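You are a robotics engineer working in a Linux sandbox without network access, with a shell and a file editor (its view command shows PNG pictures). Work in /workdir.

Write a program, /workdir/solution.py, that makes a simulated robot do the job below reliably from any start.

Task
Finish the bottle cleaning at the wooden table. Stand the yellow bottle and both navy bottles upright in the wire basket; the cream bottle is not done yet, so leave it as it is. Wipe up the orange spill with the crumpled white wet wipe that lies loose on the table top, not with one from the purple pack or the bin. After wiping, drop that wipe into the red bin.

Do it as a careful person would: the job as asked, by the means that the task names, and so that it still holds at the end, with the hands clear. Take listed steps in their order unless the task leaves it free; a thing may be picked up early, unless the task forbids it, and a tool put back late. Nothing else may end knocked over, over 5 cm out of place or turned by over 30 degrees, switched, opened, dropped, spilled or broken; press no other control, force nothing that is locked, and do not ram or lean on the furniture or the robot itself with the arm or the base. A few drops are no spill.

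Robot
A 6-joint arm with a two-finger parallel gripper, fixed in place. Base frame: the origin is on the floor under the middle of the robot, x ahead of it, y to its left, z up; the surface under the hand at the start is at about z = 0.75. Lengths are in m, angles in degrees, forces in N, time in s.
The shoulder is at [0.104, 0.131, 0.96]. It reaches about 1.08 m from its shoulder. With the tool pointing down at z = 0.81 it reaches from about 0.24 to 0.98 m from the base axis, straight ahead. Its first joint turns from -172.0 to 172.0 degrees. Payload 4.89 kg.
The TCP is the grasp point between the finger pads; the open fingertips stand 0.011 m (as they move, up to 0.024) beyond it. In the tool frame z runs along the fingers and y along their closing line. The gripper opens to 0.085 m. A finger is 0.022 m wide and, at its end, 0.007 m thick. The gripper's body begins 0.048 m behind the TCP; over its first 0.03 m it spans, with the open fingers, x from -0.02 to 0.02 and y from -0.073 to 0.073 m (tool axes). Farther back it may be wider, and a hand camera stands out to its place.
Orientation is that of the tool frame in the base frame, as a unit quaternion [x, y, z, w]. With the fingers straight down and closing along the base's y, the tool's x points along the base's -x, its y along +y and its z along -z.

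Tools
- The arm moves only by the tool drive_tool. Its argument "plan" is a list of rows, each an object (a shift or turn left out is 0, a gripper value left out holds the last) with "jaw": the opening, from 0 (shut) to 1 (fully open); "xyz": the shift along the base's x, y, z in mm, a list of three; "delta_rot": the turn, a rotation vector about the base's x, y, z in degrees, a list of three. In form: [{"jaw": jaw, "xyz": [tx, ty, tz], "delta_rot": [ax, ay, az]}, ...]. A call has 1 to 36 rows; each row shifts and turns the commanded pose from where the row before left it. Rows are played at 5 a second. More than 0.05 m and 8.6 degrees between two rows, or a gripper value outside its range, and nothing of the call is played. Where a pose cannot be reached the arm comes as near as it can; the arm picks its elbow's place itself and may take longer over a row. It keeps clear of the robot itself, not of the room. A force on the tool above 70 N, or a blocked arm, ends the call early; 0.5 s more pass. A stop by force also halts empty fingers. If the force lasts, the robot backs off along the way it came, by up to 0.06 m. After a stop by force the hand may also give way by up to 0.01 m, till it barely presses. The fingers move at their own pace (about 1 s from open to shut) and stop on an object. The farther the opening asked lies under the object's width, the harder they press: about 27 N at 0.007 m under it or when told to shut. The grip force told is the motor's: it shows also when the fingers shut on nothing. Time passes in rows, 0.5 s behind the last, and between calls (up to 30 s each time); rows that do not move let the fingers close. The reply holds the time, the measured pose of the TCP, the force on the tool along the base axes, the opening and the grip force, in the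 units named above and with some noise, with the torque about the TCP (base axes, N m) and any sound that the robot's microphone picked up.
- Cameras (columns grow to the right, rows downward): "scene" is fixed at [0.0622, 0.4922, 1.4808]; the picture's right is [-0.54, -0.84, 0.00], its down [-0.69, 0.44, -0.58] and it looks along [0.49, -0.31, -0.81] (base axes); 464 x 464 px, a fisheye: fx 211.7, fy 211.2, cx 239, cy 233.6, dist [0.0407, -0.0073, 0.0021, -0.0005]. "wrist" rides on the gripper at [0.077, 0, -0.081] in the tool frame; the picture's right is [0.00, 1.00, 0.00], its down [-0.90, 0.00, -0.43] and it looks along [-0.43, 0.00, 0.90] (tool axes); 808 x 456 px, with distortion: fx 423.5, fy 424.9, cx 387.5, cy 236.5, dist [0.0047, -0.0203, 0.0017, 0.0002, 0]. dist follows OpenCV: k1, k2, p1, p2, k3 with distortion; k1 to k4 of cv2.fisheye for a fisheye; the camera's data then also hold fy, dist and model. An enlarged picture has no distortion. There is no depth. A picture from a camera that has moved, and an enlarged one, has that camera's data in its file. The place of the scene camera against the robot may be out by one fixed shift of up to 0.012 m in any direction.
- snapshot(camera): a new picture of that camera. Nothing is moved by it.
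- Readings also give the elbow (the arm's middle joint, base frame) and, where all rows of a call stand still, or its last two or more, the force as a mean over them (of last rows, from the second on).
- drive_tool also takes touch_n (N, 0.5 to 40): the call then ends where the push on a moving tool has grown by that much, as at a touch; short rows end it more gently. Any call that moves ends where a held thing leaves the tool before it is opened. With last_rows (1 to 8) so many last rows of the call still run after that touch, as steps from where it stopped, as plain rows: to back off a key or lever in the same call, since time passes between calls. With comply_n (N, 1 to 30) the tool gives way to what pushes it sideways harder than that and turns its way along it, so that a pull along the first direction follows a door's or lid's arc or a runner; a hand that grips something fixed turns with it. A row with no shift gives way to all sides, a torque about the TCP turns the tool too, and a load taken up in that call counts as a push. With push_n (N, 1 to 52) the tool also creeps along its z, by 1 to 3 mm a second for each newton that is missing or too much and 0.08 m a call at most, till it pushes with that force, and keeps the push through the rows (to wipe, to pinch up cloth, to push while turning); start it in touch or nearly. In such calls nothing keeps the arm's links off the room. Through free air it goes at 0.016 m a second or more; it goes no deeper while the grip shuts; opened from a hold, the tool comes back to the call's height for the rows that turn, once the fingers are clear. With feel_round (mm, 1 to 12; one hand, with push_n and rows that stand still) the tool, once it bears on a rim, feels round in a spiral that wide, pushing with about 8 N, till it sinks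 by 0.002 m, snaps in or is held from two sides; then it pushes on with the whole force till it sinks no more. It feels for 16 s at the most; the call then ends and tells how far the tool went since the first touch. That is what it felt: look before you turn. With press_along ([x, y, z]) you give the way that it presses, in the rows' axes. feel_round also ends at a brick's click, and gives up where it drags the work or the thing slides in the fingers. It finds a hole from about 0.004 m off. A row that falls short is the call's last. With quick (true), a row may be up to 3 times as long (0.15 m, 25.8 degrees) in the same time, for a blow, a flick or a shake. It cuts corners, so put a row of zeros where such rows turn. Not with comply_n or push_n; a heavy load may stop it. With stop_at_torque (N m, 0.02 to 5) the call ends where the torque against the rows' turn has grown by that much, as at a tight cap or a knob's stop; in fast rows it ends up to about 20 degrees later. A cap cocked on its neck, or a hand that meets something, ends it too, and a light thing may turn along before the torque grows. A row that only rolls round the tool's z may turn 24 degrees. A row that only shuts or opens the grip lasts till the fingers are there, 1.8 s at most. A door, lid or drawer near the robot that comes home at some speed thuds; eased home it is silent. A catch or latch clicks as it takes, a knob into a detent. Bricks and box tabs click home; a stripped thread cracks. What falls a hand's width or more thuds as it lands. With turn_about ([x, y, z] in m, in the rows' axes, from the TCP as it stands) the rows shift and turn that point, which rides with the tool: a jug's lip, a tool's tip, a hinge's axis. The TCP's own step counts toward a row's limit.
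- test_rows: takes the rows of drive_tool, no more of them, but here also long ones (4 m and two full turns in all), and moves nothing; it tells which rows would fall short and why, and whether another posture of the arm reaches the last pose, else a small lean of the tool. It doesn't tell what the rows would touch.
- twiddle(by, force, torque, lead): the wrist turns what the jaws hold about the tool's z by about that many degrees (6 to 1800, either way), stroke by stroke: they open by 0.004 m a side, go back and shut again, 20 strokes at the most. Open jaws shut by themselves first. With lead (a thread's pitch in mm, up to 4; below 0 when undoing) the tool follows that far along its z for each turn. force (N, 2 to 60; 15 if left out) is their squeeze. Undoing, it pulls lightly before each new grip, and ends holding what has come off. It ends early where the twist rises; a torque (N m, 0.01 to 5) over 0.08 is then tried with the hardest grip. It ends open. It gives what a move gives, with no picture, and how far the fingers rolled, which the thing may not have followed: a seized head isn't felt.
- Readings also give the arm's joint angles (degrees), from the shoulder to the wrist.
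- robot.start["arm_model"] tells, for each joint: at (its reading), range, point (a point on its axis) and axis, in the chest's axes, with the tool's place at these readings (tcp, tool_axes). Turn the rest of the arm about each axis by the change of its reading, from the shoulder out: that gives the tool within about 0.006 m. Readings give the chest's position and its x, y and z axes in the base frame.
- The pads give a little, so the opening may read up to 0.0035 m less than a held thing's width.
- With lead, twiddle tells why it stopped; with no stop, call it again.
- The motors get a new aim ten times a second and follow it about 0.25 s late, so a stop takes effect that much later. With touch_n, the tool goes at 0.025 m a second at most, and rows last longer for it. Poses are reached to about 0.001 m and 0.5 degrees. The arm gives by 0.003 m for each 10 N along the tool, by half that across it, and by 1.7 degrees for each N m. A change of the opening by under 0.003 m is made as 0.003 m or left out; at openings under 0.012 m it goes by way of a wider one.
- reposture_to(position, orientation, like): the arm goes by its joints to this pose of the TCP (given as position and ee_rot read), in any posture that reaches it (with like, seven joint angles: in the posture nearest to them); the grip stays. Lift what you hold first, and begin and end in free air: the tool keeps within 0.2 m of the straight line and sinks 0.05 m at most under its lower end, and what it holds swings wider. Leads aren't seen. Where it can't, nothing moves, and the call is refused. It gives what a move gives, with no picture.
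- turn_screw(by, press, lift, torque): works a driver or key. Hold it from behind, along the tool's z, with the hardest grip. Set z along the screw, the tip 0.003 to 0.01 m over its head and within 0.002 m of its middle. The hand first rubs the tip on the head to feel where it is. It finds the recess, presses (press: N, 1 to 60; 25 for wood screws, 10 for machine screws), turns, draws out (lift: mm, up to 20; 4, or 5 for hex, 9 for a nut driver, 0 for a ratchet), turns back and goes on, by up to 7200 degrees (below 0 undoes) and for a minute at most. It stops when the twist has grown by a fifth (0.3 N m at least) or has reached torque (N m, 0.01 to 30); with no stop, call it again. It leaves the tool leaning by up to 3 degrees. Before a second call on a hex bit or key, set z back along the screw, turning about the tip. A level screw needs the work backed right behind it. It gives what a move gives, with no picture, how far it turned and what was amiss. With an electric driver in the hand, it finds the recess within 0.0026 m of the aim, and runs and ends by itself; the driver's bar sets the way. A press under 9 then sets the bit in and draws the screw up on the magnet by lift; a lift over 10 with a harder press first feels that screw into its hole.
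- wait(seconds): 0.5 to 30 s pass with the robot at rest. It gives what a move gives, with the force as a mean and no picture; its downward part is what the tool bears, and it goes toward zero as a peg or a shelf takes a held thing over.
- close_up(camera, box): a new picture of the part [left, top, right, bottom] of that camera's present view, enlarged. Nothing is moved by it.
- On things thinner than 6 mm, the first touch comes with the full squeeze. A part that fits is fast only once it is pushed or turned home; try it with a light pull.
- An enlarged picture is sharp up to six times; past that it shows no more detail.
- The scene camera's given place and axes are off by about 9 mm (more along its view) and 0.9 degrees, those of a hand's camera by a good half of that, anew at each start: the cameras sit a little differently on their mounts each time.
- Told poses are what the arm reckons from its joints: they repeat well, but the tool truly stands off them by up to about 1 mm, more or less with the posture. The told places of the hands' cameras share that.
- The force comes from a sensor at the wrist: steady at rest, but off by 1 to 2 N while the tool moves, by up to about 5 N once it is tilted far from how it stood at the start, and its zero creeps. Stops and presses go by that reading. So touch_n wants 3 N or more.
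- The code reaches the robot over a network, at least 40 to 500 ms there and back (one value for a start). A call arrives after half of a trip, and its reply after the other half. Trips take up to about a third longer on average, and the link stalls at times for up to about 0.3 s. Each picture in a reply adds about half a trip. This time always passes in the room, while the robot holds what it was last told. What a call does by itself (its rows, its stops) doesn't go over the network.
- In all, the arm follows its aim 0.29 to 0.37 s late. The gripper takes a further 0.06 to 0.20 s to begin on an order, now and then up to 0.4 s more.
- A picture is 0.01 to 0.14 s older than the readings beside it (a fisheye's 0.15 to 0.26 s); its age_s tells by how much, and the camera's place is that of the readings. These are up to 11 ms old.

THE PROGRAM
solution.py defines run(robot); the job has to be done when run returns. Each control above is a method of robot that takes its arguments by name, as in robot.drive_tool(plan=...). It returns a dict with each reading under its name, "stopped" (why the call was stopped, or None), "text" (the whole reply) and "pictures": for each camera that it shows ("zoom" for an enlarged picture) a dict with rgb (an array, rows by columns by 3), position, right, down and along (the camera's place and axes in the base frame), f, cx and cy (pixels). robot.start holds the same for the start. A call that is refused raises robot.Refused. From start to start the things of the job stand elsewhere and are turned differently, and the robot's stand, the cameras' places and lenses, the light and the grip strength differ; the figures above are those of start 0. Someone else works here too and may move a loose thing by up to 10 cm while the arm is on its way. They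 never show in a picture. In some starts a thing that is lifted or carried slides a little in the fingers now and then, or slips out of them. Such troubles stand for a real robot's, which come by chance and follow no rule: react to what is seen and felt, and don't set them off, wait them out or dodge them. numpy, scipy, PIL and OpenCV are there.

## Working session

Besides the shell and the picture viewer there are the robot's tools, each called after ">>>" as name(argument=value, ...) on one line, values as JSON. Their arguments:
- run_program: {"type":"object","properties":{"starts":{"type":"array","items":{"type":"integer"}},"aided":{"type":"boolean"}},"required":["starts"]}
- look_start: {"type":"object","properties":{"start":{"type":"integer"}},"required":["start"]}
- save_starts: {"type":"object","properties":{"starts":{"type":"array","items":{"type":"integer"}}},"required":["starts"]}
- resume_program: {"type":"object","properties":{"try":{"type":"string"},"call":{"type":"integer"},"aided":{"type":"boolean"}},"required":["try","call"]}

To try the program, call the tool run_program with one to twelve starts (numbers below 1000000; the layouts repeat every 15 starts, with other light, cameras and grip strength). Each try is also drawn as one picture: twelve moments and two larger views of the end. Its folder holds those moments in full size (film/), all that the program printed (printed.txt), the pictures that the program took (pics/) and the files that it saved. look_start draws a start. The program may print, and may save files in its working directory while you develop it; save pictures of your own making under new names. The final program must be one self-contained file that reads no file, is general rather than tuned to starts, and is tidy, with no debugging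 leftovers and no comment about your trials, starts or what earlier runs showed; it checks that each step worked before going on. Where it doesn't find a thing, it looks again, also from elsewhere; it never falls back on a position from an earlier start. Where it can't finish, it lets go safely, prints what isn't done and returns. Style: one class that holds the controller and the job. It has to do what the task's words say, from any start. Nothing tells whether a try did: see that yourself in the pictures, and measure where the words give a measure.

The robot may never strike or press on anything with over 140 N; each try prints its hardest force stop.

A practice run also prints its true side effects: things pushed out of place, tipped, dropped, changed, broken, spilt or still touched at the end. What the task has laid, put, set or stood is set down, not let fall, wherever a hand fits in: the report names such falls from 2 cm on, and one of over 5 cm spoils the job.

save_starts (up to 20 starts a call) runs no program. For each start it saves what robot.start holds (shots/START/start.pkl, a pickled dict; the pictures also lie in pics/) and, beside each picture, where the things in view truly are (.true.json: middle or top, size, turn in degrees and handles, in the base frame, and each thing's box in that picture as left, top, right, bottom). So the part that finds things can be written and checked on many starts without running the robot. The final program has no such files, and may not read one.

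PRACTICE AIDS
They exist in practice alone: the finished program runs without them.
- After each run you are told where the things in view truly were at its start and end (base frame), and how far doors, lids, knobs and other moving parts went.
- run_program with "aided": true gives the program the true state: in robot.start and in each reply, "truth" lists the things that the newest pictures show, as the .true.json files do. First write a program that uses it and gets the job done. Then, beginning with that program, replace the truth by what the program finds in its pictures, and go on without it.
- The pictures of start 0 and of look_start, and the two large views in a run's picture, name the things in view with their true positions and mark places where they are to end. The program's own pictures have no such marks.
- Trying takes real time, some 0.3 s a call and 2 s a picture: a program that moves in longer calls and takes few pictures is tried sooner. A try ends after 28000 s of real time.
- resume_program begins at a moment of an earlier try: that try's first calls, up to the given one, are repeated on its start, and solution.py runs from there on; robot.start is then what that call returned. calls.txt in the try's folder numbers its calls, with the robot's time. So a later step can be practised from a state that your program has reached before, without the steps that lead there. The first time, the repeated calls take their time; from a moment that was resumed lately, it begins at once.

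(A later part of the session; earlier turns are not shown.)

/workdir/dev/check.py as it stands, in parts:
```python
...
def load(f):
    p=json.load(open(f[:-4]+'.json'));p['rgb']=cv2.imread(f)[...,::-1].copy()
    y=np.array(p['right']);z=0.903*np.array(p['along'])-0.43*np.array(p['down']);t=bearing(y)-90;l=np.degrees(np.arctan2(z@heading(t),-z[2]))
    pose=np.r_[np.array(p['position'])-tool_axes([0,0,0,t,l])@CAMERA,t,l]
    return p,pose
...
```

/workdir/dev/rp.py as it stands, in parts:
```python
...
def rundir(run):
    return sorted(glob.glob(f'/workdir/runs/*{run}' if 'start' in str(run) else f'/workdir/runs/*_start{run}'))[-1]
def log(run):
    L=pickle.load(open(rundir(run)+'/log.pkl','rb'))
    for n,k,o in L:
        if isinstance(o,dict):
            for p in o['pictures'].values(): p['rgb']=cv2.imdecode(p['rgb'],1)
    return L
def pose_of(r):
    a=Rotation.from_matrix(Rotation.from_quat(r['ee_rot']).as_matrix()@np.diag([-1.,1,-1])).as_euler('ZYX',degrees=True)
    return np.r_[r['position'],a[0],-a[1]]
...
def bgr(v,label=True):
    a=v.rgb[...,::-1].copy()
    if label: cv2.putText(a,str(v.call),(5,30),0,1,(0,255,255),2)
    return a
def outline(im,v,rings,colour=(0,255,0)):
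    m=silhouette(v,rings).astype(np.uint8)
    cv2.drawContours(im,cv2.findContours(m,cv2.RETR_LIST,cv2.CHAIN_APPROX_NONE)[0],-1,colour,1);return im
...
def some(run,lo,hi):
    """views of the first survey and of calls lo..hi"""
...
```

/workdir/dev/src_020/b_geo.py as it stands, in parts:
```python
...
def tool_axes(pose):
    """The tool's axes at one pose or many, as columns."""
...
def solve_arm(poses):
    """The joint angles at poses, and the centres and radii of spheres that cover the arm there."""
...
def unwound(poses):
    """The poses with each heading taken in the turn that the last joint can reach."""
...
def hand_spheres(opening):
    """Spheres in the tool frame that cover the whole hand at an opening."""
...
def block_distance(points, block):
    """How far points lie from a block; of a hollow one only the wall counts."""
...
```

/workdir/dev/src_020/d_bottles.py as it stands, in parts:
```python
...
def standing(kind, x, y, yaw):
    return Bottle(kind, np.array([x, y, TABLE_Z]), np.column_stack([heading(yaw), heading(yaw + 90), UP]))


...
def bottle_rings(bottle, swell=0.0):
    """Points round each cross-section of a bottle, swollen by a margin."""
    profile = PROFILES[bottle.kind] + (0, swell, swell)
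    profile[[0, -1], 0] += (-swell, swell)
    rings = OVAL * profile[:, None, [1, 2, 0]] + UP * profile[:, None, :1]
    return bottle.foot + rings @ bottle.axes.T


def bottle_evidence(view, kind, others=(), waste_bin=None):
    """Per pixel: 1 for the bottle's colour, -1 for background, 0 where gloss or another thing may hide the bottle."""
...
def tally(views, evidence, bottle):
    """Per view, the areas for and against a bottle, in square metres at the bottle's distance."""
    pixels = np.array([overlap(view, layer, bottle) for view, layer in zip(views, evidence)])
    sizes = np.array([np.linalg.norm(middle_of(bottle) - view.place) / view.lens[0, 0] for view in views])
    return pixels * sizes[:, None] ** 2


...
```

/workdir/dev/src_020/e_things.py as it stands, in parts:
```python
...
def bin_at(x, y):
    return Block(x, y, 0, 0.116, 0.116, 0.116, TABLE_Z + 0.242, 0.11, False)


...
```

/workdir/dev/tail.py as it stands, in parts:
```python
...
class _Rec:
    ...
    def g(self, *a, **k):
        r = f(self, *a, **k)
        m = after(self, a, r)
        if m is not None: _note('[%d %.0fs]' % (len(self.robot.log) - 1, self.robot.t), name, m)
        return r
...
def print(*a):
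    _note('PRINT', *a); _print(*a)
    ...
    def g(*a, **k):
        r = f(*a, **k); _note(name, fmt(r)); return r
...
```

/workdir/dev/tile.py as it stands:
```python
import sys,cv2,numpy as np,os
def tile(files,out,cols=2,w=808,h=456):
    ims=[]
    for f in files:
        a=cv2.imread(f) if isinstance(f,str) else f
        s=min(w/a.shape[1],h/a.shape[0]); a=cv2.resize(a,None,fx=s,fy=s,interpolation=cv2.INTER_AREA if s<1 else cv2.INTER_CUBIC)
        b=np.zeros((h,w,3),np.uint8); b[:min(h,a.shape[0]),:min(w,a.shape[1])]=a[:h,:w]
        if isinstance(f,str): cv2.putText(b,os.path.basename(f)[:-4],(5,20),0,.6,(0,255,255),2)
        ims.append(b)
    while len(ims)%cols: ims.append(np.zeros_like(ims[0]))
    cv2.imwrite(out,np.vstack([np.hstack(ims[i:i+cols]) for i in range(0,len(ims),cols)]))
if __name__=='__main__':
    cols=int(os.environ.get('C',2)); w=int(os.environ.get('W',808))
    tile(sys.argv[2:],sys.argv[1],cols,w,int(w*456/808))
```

```bash
cd /workdir/dev; cat > t85.py <<'E'
from rp import *
L,S,W=some('021_start82',120,148)
for i in range(119,126):
    n,k,o=L[i];print(i,n,len(k.get('plan',[])),o.get('position'),o.get('joint angles'),(o.get('text') or '')[:0],o.get('stopped'))
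i=[i for i in range(119,126) if L[i][0]=='drive_tool']
for q in i[1:3]: print(q,L[q][2]['text'][:600]); print(np.sum([r.get('xyz',[0,0,0]) for r in L[q][1]['plan']],axis=0))
ims=[bgr(v) for v in W if v.call>142][:3]
L,S,W=some('021_start85',160,218)
for i in range(160,170):
    n,k,o=L[i];print(i,n,len(k.get('plan',[])),o.get('position'),o.get('force'),o.get('joint angles'),o.get('heard'))
ims+=[bgr(v) for v in W if v.call>=210][:4]
tile(ims,'a.png',3,600,339)
E
python3 t85.py
```

```text
119 drive_tool 6 [0.4042, -0.2228, 0.9813] [-38.2, 12.0, 0.0, 101.2, 79.5, 113.4, -31.1]  None
120 snapshot 0 None None  None
121 drive_tool 12 [0.2654, -0.1871, 1.0911] [-92.4, -42.1, 0.0, 124.2, 75.9, 70.9, -108.5]  None
122 snapshot 0 None None  None
123 drive_tool 9 [0.2649, -0.1861, 1.2541] [-92.4, -34.9, 0.0, 96.9, 55.8, 71.1, -108.5]  None
124 drive_tool 3 [0.2649, -0.1861, 1.2541] [-92.4, -34.9, 0.0, 96.9, 55.8, 71.0, -108.5]  None
125 drive_tool 10 [0.4198, -0.1503, 1.3596] [-33.9, 7.8, 0.0, 45.6, 32.6, 103.8, -31.4]  None
121 t: 279.9
position: [0.2654, -0.1871, 1.0911]
ee_rot: [-0.129, 0.976, 0.022, 0.172]
force: [1.0, 0.3, 0.1]
moment: [-0.04, 0.15, 0.0]
opening: 0.0572
finger_force: 0.1
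joint angles: [-92.4, -42.1, 0.0, 124.2, 75.9, 70.9, -108.5]
elbow: [0.0791, 0.2841, 1.2749]
joints allow a turn about the tool's z of: [280.0, -60.0]
chest position: [0.0001, -0.0001, 0.96]
chest axes: [[1.0, -0.0001, 0.0], [0.0001, 1.0, 0.0], [0.0, 0.0, 1.0]]
[-138.635   35.608  110.241]
123 t: 282.8
position: [0.2649, -0.1861, 1.2541]
ee_rot: [-0.129, 0.977, 0.023, 0.171]
force: [0.3, 0.2, -0.2]
moment: [-0.05, 0.05, -0.02]
opening: 0.0572
finger_force: 0.0
joint angles: [-92.4, -34.9, 0.0, 96.9, 55.8, 71.1, -108.5]
elbow: [0.077, 0.2429, 1.3092]
out of reach, approached as far as the arm can: row 7 (row 7: the arm would meet the robot's body; short by 0.026 m and 0.0 degrees)
joints allow a turn about the tool's z of: [280.0, -60.0]
chest position: [0.0001, -0.0001, 0.96]
chest axes: [[1.0, 0.0, 0.0], [0.0, 1.0, 0.0], [0.0, 0.0, 1.0]]
[  0.      0.    221.358]
160 drive_tool 3 [0.9297, -0.3148, 0.9157] [1.2, -1.3, 2.6] [-31.0, 53.0, 0.0, 57.8, 139.5, 79.3, 160.7] None
161 drive_tool 6 [0.9297, -0.3145, 0.9501] [1.4, -1.0, -1.0] [-31.2, 51.3, 0.0, 55.6, 134.9, 78.9, 160.8] None
162 drive_tool 9 [0.7979, -0.2667, 0.9504] [1.5, -0.2, -0.5] [-33.4, 32.7, 0.0, 88.8, 149.5, 78.2, 158.6] None
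163 drive_tool 31 [0.7052, -0.3284, 0.9554] [0.1, -0.1, 0.3] [-40.4, 53.5, 0.0, 36.4, 60.7, 81.8, 14.7] None
164 drive_tool 31 [0.6152, -0.389, 0.962] [-0.4, -0.5, -0.1] [-36.7, 26.9, 0.0, 92.1, 131.1, 118.2, -115.1] None
165 drive_tool 9 [0.6147, -0.3895, 1.11] [-0.8, -0.8, -0.2] [-36.7, 20.4, 0.0, 78.5, 110.9, 118.3, -114.6] None
166 drive_tool 14 [0.5132, -0.6413, 1.1109] [-0.5, -0.6, 0.3] [-58.1, 30.7, 0.0, 65.6, 118.4, 111.5, -137.5] None
167 snapshot 0 None None None None
168 drive_tool 9 [0.5144, -0.6406, 0.9661] [-0.8, -1.4, 0.3] [-57.9, 36.4, 0.0, 78.4, 136.7, 111.7, -136.8] None
169 drive_tool 36 [0.5149, -0.6404, 0.9206] [-0.6, -1.1, 1.1] [-57.8, 39.3, 0.0, 80.9, 141.9, 111.8, -136.8] None
```

View /workdir/dev/a.png

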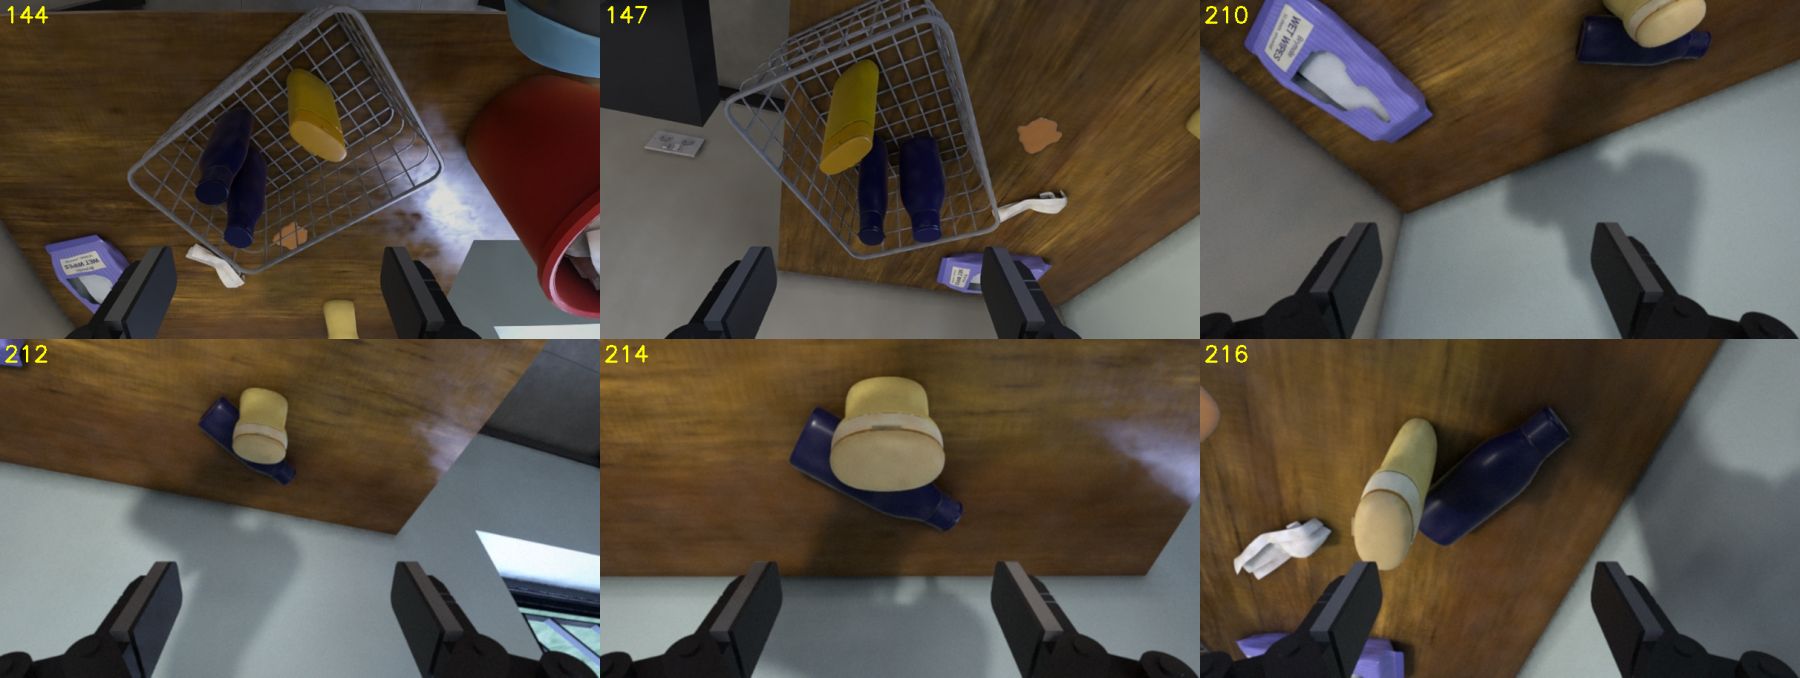

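```bash
cd /workdir/dev; cat > t85b.py <<'E'
from rp import *
L,S,W=some('021_start82',120,148)
B=[standing('yellow',.353,-.116,54),standing('navy',.471,-.204,37),standing('navy',.405,-.228,-60)];wb=bin_at(.424,.218)
for v in W:
    if v.call>142: print(v.call,[np.round(tally([v],[bottle_evidence(v,b.kind,[o for o in B if o is not b],wb)],b)[0]*1e4,1) for b in B])
ims=[]
for v in W:
    if v.call>142:
        b=B[2];e=bottle_evidence(v,'navy',B[:2],wb);im=bgr(v);im[e>0]=(255,80,80);im[e==0]//=2
        for q in B[1:]: outline(im,v,bottle_rings(q))
        ims.append(im)
tile(ims,'a.png',2,808,456)
L=pickle.load(open(rundir('021_start85')+'/log.pkl','rb'));wb=bin_at(.38,-.052);last=L[0][2]
for i,(n,k,o) in enumerate(L):
    if n!='drive_tool' or not isinstance(o,dict): continue
    a=unwound(pose_of(last))[0];b=unwound(pose_of(o))[0];last=o
    P=np.linspace(a,b,40);j,c,r=solve_arm(P);g=block_distance(c,wb)-r
    h=hand_spheres(.04);hb=P[:,None,:3]+h[:,:3]@tool_axes(P).transpose(0,2,1);gh=block_distance(hb,wb)-h[:,3]
    if g.min()<.03 and i<215: t,s=np.unravel_index(g.argmin(),g.shape);print(i,'arm gap %.3f'%g.min(),'at',t,'sphere',s,j[t].round(),'end',j[-1].round(),o['joint angles'],'hand %.3f'%gh.min())
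E
python3 t85b.py
```

```text
144 [array([39.2,  1. ]), array([56.8,  1. ]), array([46.5,  4.6])]
147 [array([63.5,  1.7]), array([76.4,  1.6]), array([52.3,  1.6])]
37 arm gap 0.029 at 39 sphere 2 [-56.  36.  49.  78. 109. -70.] end [-56.  36.  49.  78. 109. -70.] [-55.8, 36.6, 0.0, 48.5, 78.2, 108.7, -69.7] hand 0.235
39 arm gap 0.029 at 0 sphere 2 [-56.  36.  49.  78. 109. -70.] end [-56.  25.  65.  83. 109. -70.] [-56.4, 25.2, 0.0, 64.7, 83.3, 108.7, -70.2] hand 0.317
40 arm gap 0.027 at 39 sphere 1 [-69.  21.  72.  93.  90. -39.] end [-69.  21.  72.  93.  90. -39.] [-68.6, 20.6, 0.0, 72.3, 92.9, 89.8, -38.9] hand 0.317
42 arm gap 0.027 at 0 sphere 1 [-69.  21.  72.  93.  90. -39.] end [-64.  10.  92. 111.  92.  12.] [-63.6, 9.5, 0.0, 91.6, 111.2, 92.2, 11.6] hand 0.252
92 arm gap 0.029 at 39 sphere 2 [-56.  37.  48.  78. 109. -70.] end [-56.  37.  48.  78. 109. -70.] [-55.9, 36.7, 0.0, 48.3, 78.1, 108.7, -69.5] hand 0.236
94 arm gap 0.029 at 0 sphere 2 [-56.  37.  48.  78. 109. -70.] end [-56.  25.  65.  83. 109. -70.] [-56.3, 25.2, 0.0, 64.7, 83.3, 108.8, -70.0] hand 0.318
95 arm gap 0.027 at 39 sphere 1 [-74.  10.  90. 107.  83. -44.] end [-74.  10.  90. 107.  83. -44.] [-74.4, 10.3, 0.0, 89.8, 106.8, 82.7, -44.0] hand 0.318
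97 arm gap 0.027 at 0 sphere 1 [-74.  10.  90. 107.  83. -44.] end [-57.  16.  83. 106.  97.  47.] [-57.3, 16.2, 0.0, 82.6, 105.6, 97.5, 46.8] hand 0.264
103 arm gap 0.028 at 39 sphere 1 [-72.  13. 105. 125.  83. -42.] end [-72.  13. 105. 125.  83. -42.] [-72.4, 12.7, 0.0, 105.2, 124.8, 83.3, -42.1] hand 0.189
105 arm gap 0.028 at 0 sphere 1 [-72.  13. 105. 125.  83. -42.] end [-60.  16. 100. 124.  97.  45.] [-59.6, 16.4, 0.0, 100.1, 123.4, 97.1, 44.9] hand 0.191
108 arm gap 0.011 at 39 sphere 1 [-74.  34.  85. 106.  75.  48.] end [-74.  34.  85. 106.  75.  48.] [-73.9, 34.1, 0.0, 85.4, 106.2, 74.9, 47.8] hand 0.198
110 arm gap 0.011 at 39 sphere 1 [-73.  35.  88. 110.  75.  48.] end [-73.  35.  88. 110.  75.  48.] [-73.1, 35.4, 0.0, 87.6, 110.0, 74.9, 48.1] hand 0.314
111 arm gap 0.010 at 39 sphere 1 [-72.  39.  92. 119.  75.  50.] end [-72.  39.  92. 119.  75.  50.] [-71.5, 39.3, 0.0, 92.2, 118.8, 74.6, 49.7] hand 0.304
112 arm gap 0.010 at 0 sphere 1 [-72.  39.  92. 119.  75.  50.] end [-72.  39.  92. 119.  75.  50.] [-71.5, 39.3, 0.0, 92.2, 118.8, 74.6, 49.7] hand 0.304
113 arm gap 0.010 at 0 sphere 1 [-72.  39.  92. 119.  75.  50.] end [-72.  36.  91. 115.  75.  50.] [-71.5, 36.3, 0.0, 91.2, 114.9, 74.6, 49.7] hand 0.300
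114 arm gap 0.012 at 0 sphere 1 [-72.  36.  91. 115.  75.  50.] end [-71.  26.  79.  92.  75.  50.] [-71.5, 25.7, 0.0, 79.5, 92.5, 74.6, 49.7] hand 0.294
115 arm gap 0.019 at 0 sphere 1 [-71.  26.  79.  92.  75.  50.] end [-21.  32.  83.  65. 151. 144.] [-21.4, 32.3, 0.0, 82.8, 63.9, 150.8, 144.8] hand 0.093
139 arm gap 0.030 at 39 sphere 1 [-68.  18.  76.  95.  90. -23.] end [-68.  18.  76.  95.  90. -23.] [-67.6, 18.5, 0.0, 76.5, 95.1, 90.1, -22.5] hand 0.166
141 arm gap 0.026 at 39 sphere 1 [-68.  24.  91. 115.  90. -23.] end [-68.  24.  91. 115.  90. -23.] [-67.6, 23.7, 0.0, 91.5, 115.2, 90.1, -22.5] hand 0.280
142 arm gap 0.024 at 39 sphere 1 [-68.  26.  95. 121.  90. -23.] end [-68.  26.  95. 121.  90. -23.] [-67.6, 26.5, 0.0, 94.6, 121.2, 90.1, -22.5] hand 0.276
143 arm gap 0.023 at 39 sphere 1 [-68.  27.  95. 122.  90. -23.] end [-68.  27.  95. 122.  90. -23.] [-67.6, 26.8, 0.0, 94.8, 121.7, 90.1, -22.5] hand 0.276
145 arm gap 0.023 at 0 sphere 1 [-68.  27.  95. 122.  90. -23.] end [-68.  26.  94. 120.  90. -23.] [-67.6, 25.8, 0.0, 93.9, 119.8, 90.1, -22.5] hand 0.276
147 arm gap 0.024 at 39 sphere 1 [-68.  26.  94. 120.  90. -23.] end [-68.  26.  94. 120.  90. -23.] [-67.6, 25.8, 0.0, 93.9, 119.8, 90.1, -22.5] hand 0.277
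148 arm gap 0.024 at 0 sphere 1 [-68.  26.  94. 120.  90. -23.] end [-68.  22.  88. 110.  90. -22.] [-67.7, 21.6, 0.0, 88.0, 109.5, 89.7, -22.6] hand 0.277
150 arm gap 0.028 at 0 sphere 1 [-68.  22.  88. 110.  90. -22.] end [-19.  53.  36. 101. 106.  54.] [-19.2, 53.1, 0.0, 35.4, 100.0, 106.8, 53.9] hand 0.208
156 arm gap 0.023 at 23 sphere 3 [-33.  53.  33.  85.  81.  80.] end [-32.  45.  63. 137.  80. 163.] [-31.6, 45.0, 0.0, 63.4, 136.9, 80.3, 162.6] hand 0.247
159 arm gap 0.025 at 39 sphere 3 [-31.  53.  58. 139.  79. 161.] end [-31.  53.  58. 139.  79. 161.] [-31.0, 53.0, 0.0, 57.7, 139.3, 79.4, 160.7] hand 0.356
160 arm gap 0.025 at 0 sphere 3 [-31.  53.  58. 139.  79. 161.] end [-31.  53.  58. 139.  79. 161.] [-31.0, 53.0, 0.0, 57.8, 139.5, 79.3, 160.7] hand 0.356
161 arm gap 0.025 at 0 sphere 3 [-31.  53.  58. 139.  79. 161.] end [-31.  51.  56. 135.  79. 161.] [-31.2, 51.3, 0.0, 55.6, 134.9, 78.9, 160.8] hand 0.356
163 arm gap 0.016 at 39 sphere 2 [-41.  53.  37.  61.  82.  15.] end [-41.  53.  37.  61.  82.  15.] [-40.4, 53.5, 0.0, 36.4, 60.7, 81.8, 14.7] hand 0.248
164 arm gap 0.013 at 5 sphere 3 [-39.  55.  34.  58.  89.   1.] end [ -37.   27.   92.  132.  118. -115.] [-36.7, 26.9, 0.0, 92.1, 131.1, 118.2, -115.1] hand 0.215
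168 arm gap 0.028 at 39 sphere 2 [ -58.   36.   78.  136.  112. -137.] end [ -58.   36.   78.  136.  112. -137.] [-57.9, 36.4, 0.0, 78.4, 136.7, 111.7, -136.8] hand 0.384
169 arm gap 0.022 at 39 sphere 2 [ -58.   39.   81.  142.  112. -137.] end [ -58.   39.   81.  142.  112. -137.] [-57.8, 39.3, 0.0, 80.9, 141.9, 111.8, -136.8] hand 0.365
170 arm gap 0.022 at 39 sphere 2 [ -58.   40.   81.  142.  112. -137.] end [ -58.   40.   81.  142.  112. -137.] [-57.8, 39.5, 0.0, 81.1, 142.4, 111.8, -136.8] hand 0.363
172 arm gap 0.022 at 0 sphere 2 [ -58.   40.   81.  142.  112. -137.] end [ -58.   39.   80.  140.  112. -137.] [-57.8, 38.6, 0.0, 80.0, 140.0, 112.0, -136.8] hand 0.363
174 arm gap 0.024 at 39 sphere 2 [ -58.   39.   80.  140.  112. -137.] end [ -58.   39.   80.  140.  112. -137.] [-57.8, 38.6, 0.0, 80.0, 140.0, 112.0, -136.8] hand 0.369
175 arm gap 0.024 at 0 sphere 2 [ -58.   39.   80.  140.  112. -137.] end [ -58.   36.   77.  134.  112. -137.] [-57.8, 35.5, 0.0, 77.4, 134.7, 111.8, -136.8] hand 0.369
177 arm gap 0.029 at 0 sphere 2 [ -58.   36.   77.  134.  112. -137.] end [ -58.   24.   88.  133.  111. -137.] [-58.3, 24.2, 0.0, 87.7, 133.3, 111.4, -137.3] hand 0.339
178 arm gap 0.026 at 28 sphere 2 [-47.  43.  48.  94.  85. -68.] end [-42.  44.  52. 111.  77. -41.] [-42.4, 44.4, 0.0, 51.9, 111.1, 76.8, -40.8] hand 0.339
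187 arm gap 0.027 at 39 sphere 2 [-41.  47.  68. 151.  70. 155.] end [-41.  47.  68. 151.  70. 155.] [-41.3, 47.1, 0.0, 67.9, 150.5, 70.6, 154.9] hand 0.341
188 arm gap 0.015 at 39 sphere 3 [-40.  54.  61. 151.  71. 156.] end [-40.  54.  61. 151.  71. 156.] [-40.1, 54.2, 0.0, 61.0, 151.0, 70.9, 156.3] hand 0.345
189 arm gap 0.015 at 0 sphere 3 [-40.  54.  61. 151.  71. 156.] end [-40.  54.  61. 151.  71. 156.] [-40.1, 54.2, 0.0, 61.1, 151.1, 70.9, 156.2] hand 0.354
190 arm gap 0.015 at 0 sphere 3 [-40.  54.  61. 151.  71. 156.] end [-40.  52.  60. 148.  71. 156.] [-39.9, 52.0, 0.0, 59.7, 147.6, 71.4, 156.1] hand 0.354
191 arm gap 0.019 at 0 sphere 2 [-40.  52.  60. 148.  71. 156.] end [-34.  41.  82. 159.  75. 161.] [-34.2, 40.5, 0.0, 81.6, 159.6, 74.9, 160.9] hand 0.270
203 arm gap 0.029 at 39 sphere 2 [-56.  37.  48.  78. 109. -70.] end [-56.  37.  48.  78. 109. -70.] [-55.9, 36.7, 0.0, 48.1, 77.9, 108.5, -69.7] hand 0.236
205 arm gap 0.029 at 0 sphere 2 [-56.  37.  48.  78. 109. -70.] end [-71.   9.  92. 110.  86. -26.] [-71.1, 8.7, 0.0, 92.1, 109.5, 85.6, -26.2] hand 0.298
```

```bash
cd /workdir; ls; ls runs; wc -l src/*.py; cat dev/build.sh
```

```text
dev
pics
runs
shots
solution.py
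src
start0
002_start0
003_start0
004_start7
005_start30
005_start31
005_start32
005_start33
005_start34
005_start35
005_start36
005_start37
006_start30
007_start30
008_start30
009_start30
009_start32
010_start30
011_start30
012_start30
013_start30
013_start31
014_start48
014_start49
016_start30
016_start48
017_start50
017_start51
017_start52
017_start53
017_start54
017_start55
018_start56
018_start57
018_start58
018_start59
019_start60
019_start61
019_start62
019_start63
019_start64
020_start65
020_start66
020_start67
020_start68
020_start69
020_start70
020_start71
020_start72
020_start73
020_start74
021_start75
021_start76
021_start77
021_start78
021_start79
021_start80
021_start81
021_start82
021_start83
021_start84
021_start85
021_start86
   19 src/a_head.py
  138 src/b_geo.py
  177 src/c_view.py
  260 src/d_bottles.py
  233 src/e_things.py
  220 src/f_plan.py
  603 src/g_job.py
 1650 total
#!/bin/sh
# build.sh: debug solution; build.sh final: clean solution
cd /workdir; cat src/[a-z]_*.py > dev/main.py
if [ "$1" = final ]; then cp dev/main.py solution.py; else cat dev/main.py dev/tail.py $1 > solution.py; fi
python3 -m pyflakes dev/main.py 2>/dev/null; python3 -c "import ast;ast.parse(open('/workdir/solution.py').read())"
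```

```bash
cd /workdir; cat src/f_plan.py
```

```text
# ---------------------------------------------------------------- planning

CAMERA = np.array([0.077, 0.0, -0.081])
SIGHT = np.array([-0.334, 0.0, 0.943])
GRIP_HEIGHTS = {"navy": 0.162, "yellow": 0.137}
SURE_WIDTHS = {"navy": 0.04, "yellow": 0.032}

# Grips on a standing bottle: the closing direction from its wide way, how far off its middle, and a cost.
# The tab and hinge of a lid lie the thin way, which matters on the small navy lids.
CLOSINGS = {
    "navy": [(skew, 0.0, 0.014 * (abs(skew) / 60) ** 3) for skew in range(-90, 90, 10)],
    "yellow": [(90 + skew, off, 0.0004 * abs(skew) + 0.3 * off)
               for skew in range(-24, 25, 8) for off in (0, 0.01, 0.018)] + [(0, 0.0, 0.016)],
}


def eased(start, goal, step):
    """The rows of a straight move that starts and ends slowly."""
    way = goal - start
    count = int(max(np.linalg.norm(way[:3]), np.hypot(way[3], way[4]) / 190) / step) + 4
    speeds = np.minimum(np.minimum(np.arange(1, count + 1), np.arange(count, 0, -1)), 3)
    return start + way * (np.cumsum(speeds) / speeds.sum())[:, None]


def steady(start, goal, step):
    """The rows of a straight move at an even pace."""
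    return np.linspace(start, goal, int(np.linalg.norm(goal[:3] - start[:3]) / step) + 2)[1:]


def leg_gaps(gaps, starts, ends, count=6):
    """The least gap along each of several straight legs."""
    return gaps(np.linspace(starts, ends, count).reshape(-1, 5)).reshape(count, -1).min(0)


def route_cost(gaps, risks, route):
    """The length of a route, with tolls for its risks and for passing close to things; infinite if it is blocked."""
    ways = np.diff(route, axis=0)
    lengths = np.maximum(np.linalg.norm(ways[:, :3], axis=1), np.hypot(ways[:, 3], ways[:, 4]) * 0.004)
    poses = np.vstack([np.linspace(a, b, int(length / 0.015) + 2) for a, b, length in zip(route, route[1:], lengths)])
    gap = gaps(poses)
    if gap.min() < min(0.005, gap[0] - 0.002, gap[-1] - 0.002) or gap[1:].min() == -1:
        return np.inf
    tolls = 8 * np.maximum(0.035 - gap, 0) + (risks(poses) if risks else 0)
    return lengths.sum() + 0.08 * len(lengths) + tolls.sum()


def raised(pose, z, inward=0.0):
    """A pose lifted to a height at least, and drawn toward the robot."""
    return shifted(pose, UP * max(z - pose[2], 0) - heading(bearing(pose[:3] - SHOULDER)) * inward)


def high_routes(start, goal):
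    """Routes that go over the top."""
    for z, inward in product(max(start[2], goal[2]) + np.array([0.01, 0.05, 0.12, 0.2]), (0.0, 0.07)):
        first, last = raised(start, z, inward), raised(goal, z)
        yield from ([start, first, goal], [start, last, goal], [start, first, last, goal],
                    [start, raised(start, start[2] + 0.06, inward), last, goal])


def low_routes(start, goal):
    """Routes that keep to the start's height and climb only near the goal."""
    inward = bearing(SHOULDER - start[:3])
    sidesteps = [[]] + [[shifted(start, heading(inward + turn) * 0.14)] for turn in range(-90, 91, 45)]
    for sidestep, reach, turn in product(sidesteps, (0.2, 0.27), range(-90, 91, 30)):
        near = shifted(goal, heading(bearing(start - goal) + turn) * reach + UP * (start[2] + 0.01 - goal[2]))
        yield [start, *sidestep, near, raised(near, goal[2]), goal]


def detour(start, goal, chance, keep_lean):
    """A route by way of a random place above the middle of the table."""
    via = start + (goal - start) * chance.uniform(0, 1, 5)
    via[:3] = chance.uniform((0.35, -0.4, 1.0), (0.8, 0.3, 1.35))
    via[4] *= 1 if keep_lean else chance.uniform(0, 1)
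    middle = [via] if chance.random() < 0.6 else [np.r_[via[:3], end[3], via[4]] for end in (start, goal)]
    first = raised(start, start[2] + chance.uniform(0, 0.2), chance.uniform(0, 0.1))
    last = raised(goal, goal[2] + chance.uniform(0, 0.15), chance.uniform(0, 0.05))
    return [start] + [first] * (chance.random() < 0.6) + middle + [last] * (chance.random() < 0.6) + [goal]


def plan_route(gaps, risks, start, goal):
    """The poses of the cheapest clear route to a goal; else None. With risks, a load is carried."""
    routes = [[start, goal]]
    if risks or gaps(np.linspace(start, goal, 60)).min() < 0.03:
        routes += [*high_routes(start, goal), *(low_routes(start, goal) if risks else ())]
    costs = [route_cost(gaps, risks, np.array(route)) for route in routes]
    chance = np.random.default_rng(0)
    while len(routes) < 400 and min(costs) > len(routes) / 14:
        routes.append(detour(start, goal, chance, risks is not None))
        costs.append(route_cost(gaps, risks, np.array(routes[-1])))
    return routes[int(np.argmin(costs))][1:] if np.isfinite(min(costs)) else None


def viewpoints(target, distance, sight, aside):
    """Poses that show a target so far aside in the picture, and how far each is from the wanted distance and sight."""
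    turn, lean, stretch = np.array(list(product(range(-180, 180, 15), range(-40, 41, 10), (1, 1.15, 1.35, 1.6, 2)))).T
    poses = np.column_stack([np.zeros((len(turn), 3)), turn, lean])
    axes = tool_axes(poses)
    rays = axes @ (SIGHT + (0, aside, 0)) / np.hypot(1, aside)
    poses[:, :3] = target - rays * (distance * stretch)[:, None] - axes @ CAMERA
    return unwound(poses), 2 * np.arccos(np.clip(rays @ sight, -1, 1)) + 1.5 * (stretch - 1)


def sight_line(toward, slant):
    """The direction toward a bearing, slanted from straight down."""
    return tool_axes([0, 0, 0, toward, slant])[:, 2]


def gripped(bottle, pose):
    """A bottle in the frame of the tool."""
    axes = tool_axes(pose)
    return Bottle(bottle.kind, (bottle.foot - pose[:3]) @ axes, axes.T @ bottle.axes)


def carried(held, pose):
    """A bottle that is given in the frame of the tool, in the base frame."""
    axes = tool_axes(pose)
    return Bottle(held.kind, pose[:3] + axes @ held.foot, axes @ held.axes)


def bottle_spheres(bottle):
    """Spheres that cover a bottle."""
    profile = PROFILES[bottle.kind]
    heights = np.linspace(0.012, profile[-1, 0] - 0.012, 7)
    wide, thin = (np.interp(heights, profile[:, 0], profile[:, k]) for k in (1, 2))
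    centres = [np.column_stack([side * (wide - thin), 0 * heights, heights]) for side in (-1, 1)]
    return np.column_stack([bottle.foot + np.vstack(centres) @ bottle.axes.T, np.tile(thin + 0.002, 2)])


def backed_off(poses, rise=0.06):
    """Poses drawn back along the fingers until they are higher by so much."""
    fingers = tool_axes(poses)[..., 2]
    return shifted(poses, fingers * rise / fingers[..., 2:])


def grasp_options(bottle):
    """Ways to grip a bottle, with the pose to come in from and a cost. A sure one is squarely on the bottle's top."""
    profile, axis, top = PROFILES[bottle.kind], bottle.axes[:, 2], GRIP_HEIGHTS[bottle.kind]
    if is_upright(bottle):
        ways = [(top, off * np.sign(lean), bearing(bottle.axes[:, 0]) + skew + side, lean,
                 cost + 0.00015 * abs(lean) + 0.00005 * lean)
                for (skew, off, cost), side, lean in product(CLOSINGS[bottle.kind], (-90, 90), range(-50, 51, 10))]
    else:
        lying = tilt_of(bottle) > 55
        ways = [(height, 0, bearing(-axis) + 90 - 90 * side, side * lean,
                 0.0002 * abs(tilt_of(bottle) / 2 - lean) + 0.15 * abs(height - (0.1 if lying else top)))
                for height, side, lean in product((0.05, 0.075, 0.1, 0.125, top), (-1, 1), range(-45, 56, 5))]
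    height, off, turn, lean, cost = np.array(ways).T
    poses = np.column_stack([np.zeros((len(ways), 3)), turn, lean])
    axes = tool_axes(poses)
    sections = np.column_stack([np.interp(height, profile[:, 0], profile[:, k]) for k in (1, 2)])
    width = 2 * np.linalg.norm(sections * (axes[..., 1] @ bottle.axes[:, :2]), axis=1)
    sure = (height == top) & (off == 0) & (width < SURE_WIDTHS[bottle.kind]) & (tilt_of(bottle) < 55)
    pad = tip_length(width)[:, None] - 0.019
    poses[:, :3] = bottle.foot + axis * height[:, None] - heading(turn) * off[:, None] - axes[..., 2] * pad
    fingertip = poses[:, 2] + axes[:, 2, 2] * tip_length(width) - np.abs(axes[:, 2, 0]) * 0.011
    poses[:, 2] += np.maximum(TABLE_Z + 0.009 - fingertip, 0)
    poses = unwound(poses)
    entries = backed_off(poses, 0.06 if is_upright(bottle) else 0.09)
    spheres = bottle_spheres(bottle)
    centres = poses[:, None, :3] + HAND_BODY[:, :3] @ axes.transpose(0, 2, 1)
    apart = np.linalg.norm(centres[:, :, None] - spheres[:, :3], axis=-1) - HAND_BODY[:, 3:] - spheres[:, 3]
    return [SimpleNamespace(pose=poses[k], entry=entries[k], width=width[k], sure=sure[k],
                            opening=min(np.ceil((width[k] + spare) / 0.004) * 0.004, FULL_OPENING),
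                            cost=cost[k] + 0.4 * (0.03 - spare))
            for k in np.flatnonzero(apart.min((1, 2)) > 0) for spare in (0.03, 0.013)]


def upright_lean(held):
    """The lean of the hand at which a held bottle is upright."""
    return float(np.degrees(np.arctan2(-held.axes[0, 2], -held.axes[2, 2])))


def settled(bottle):
    """A bottle as it comes to rest on the table when it is let go."""
    if tilt_of(bottle) > 45:
        return displaced(bottle, 0, np.zeros(3))
    return standing(bottle.kind, *middle_of(bottle)[:2], bearing(bottle.axes[:, 0]))


def resting_poses(held, lean, spots):
    """For every spot and heading, the pose at which a held bottle rests with its middle over the spot."""
    poses = []
    for turn in range(-180, 180, 15):
        bottle = carried(held, np.array([0, 0, 0, turn, lean]))
        base = np.r_[middle_of(bottle)[:2], bottle_rings(bottle)[..., 2].min()]
        poses += [np.r_[spot - base, turn, lean] for spot in spots]
    return unwound(poses)


def basket_spots(basket, bottles):
    """Places on the basket's floor, and how much each is in the way of these and further bottles."""
    along, across = np.array(list(product(np.linspace(-0.084, 0.084, 7), np.linspace(-0.044, 0.044, 5)))).T
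    spots = along[:, None] * heading(basket.yaw) + across[:, None] * heading(basket.yaw + 90)
    spots += (basket.x, basket.y, TABLE_Z + 0.005)
    apart = [np.linalg.norm((spots - middle_of(bottle))[:, :2], axis=1) for bottle in bottles]
    crowding = sum(np.maximum(0.14 - distances, 0) for distances in apart)
    return spots, 0.1 * (crowding - np.hypot(along, across))


def pinch_place(wipe):
    """Where to pinch the wipe with these points, and the heading of its length there."""
    def near(centre, radius):
        return wipe[np.linalg.norm(wipe - centre, axis=1) < radius]

    middle = near(wipe[np.linalg.norm(wipe - wipe.mean(0), axis=1).argmin()], 0.03).mean(0)
    return middle, bearing(np.linalg.eigh(np.cov(near(middle, 0.055)[:, :2].T))[1][:, 1])


def raster(spill, toward, margin, spacing):
    """The corners of to-and-fro strokes along a heading that cover a spill's points with a margin."""
    along, across = spill @ heading(toward), spill @ heading(toward + 90)
    low, high = across.min() - margin, across.max() + margin
    corners = []
    for count, lane in enumerate(np.linspace(low, high, int((high - low) / spacing) + 2)):
        part = along[np.abs(across - lane) < margin + spacing]
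        ends = (part.min() - margin, part.max() + margin) if len(part) else ()
        corners += [end * heading(toward) + lane * heading(toward + 90) for end in ends[::1 if count % 2 else -1]]
    return np.array(corners)
```

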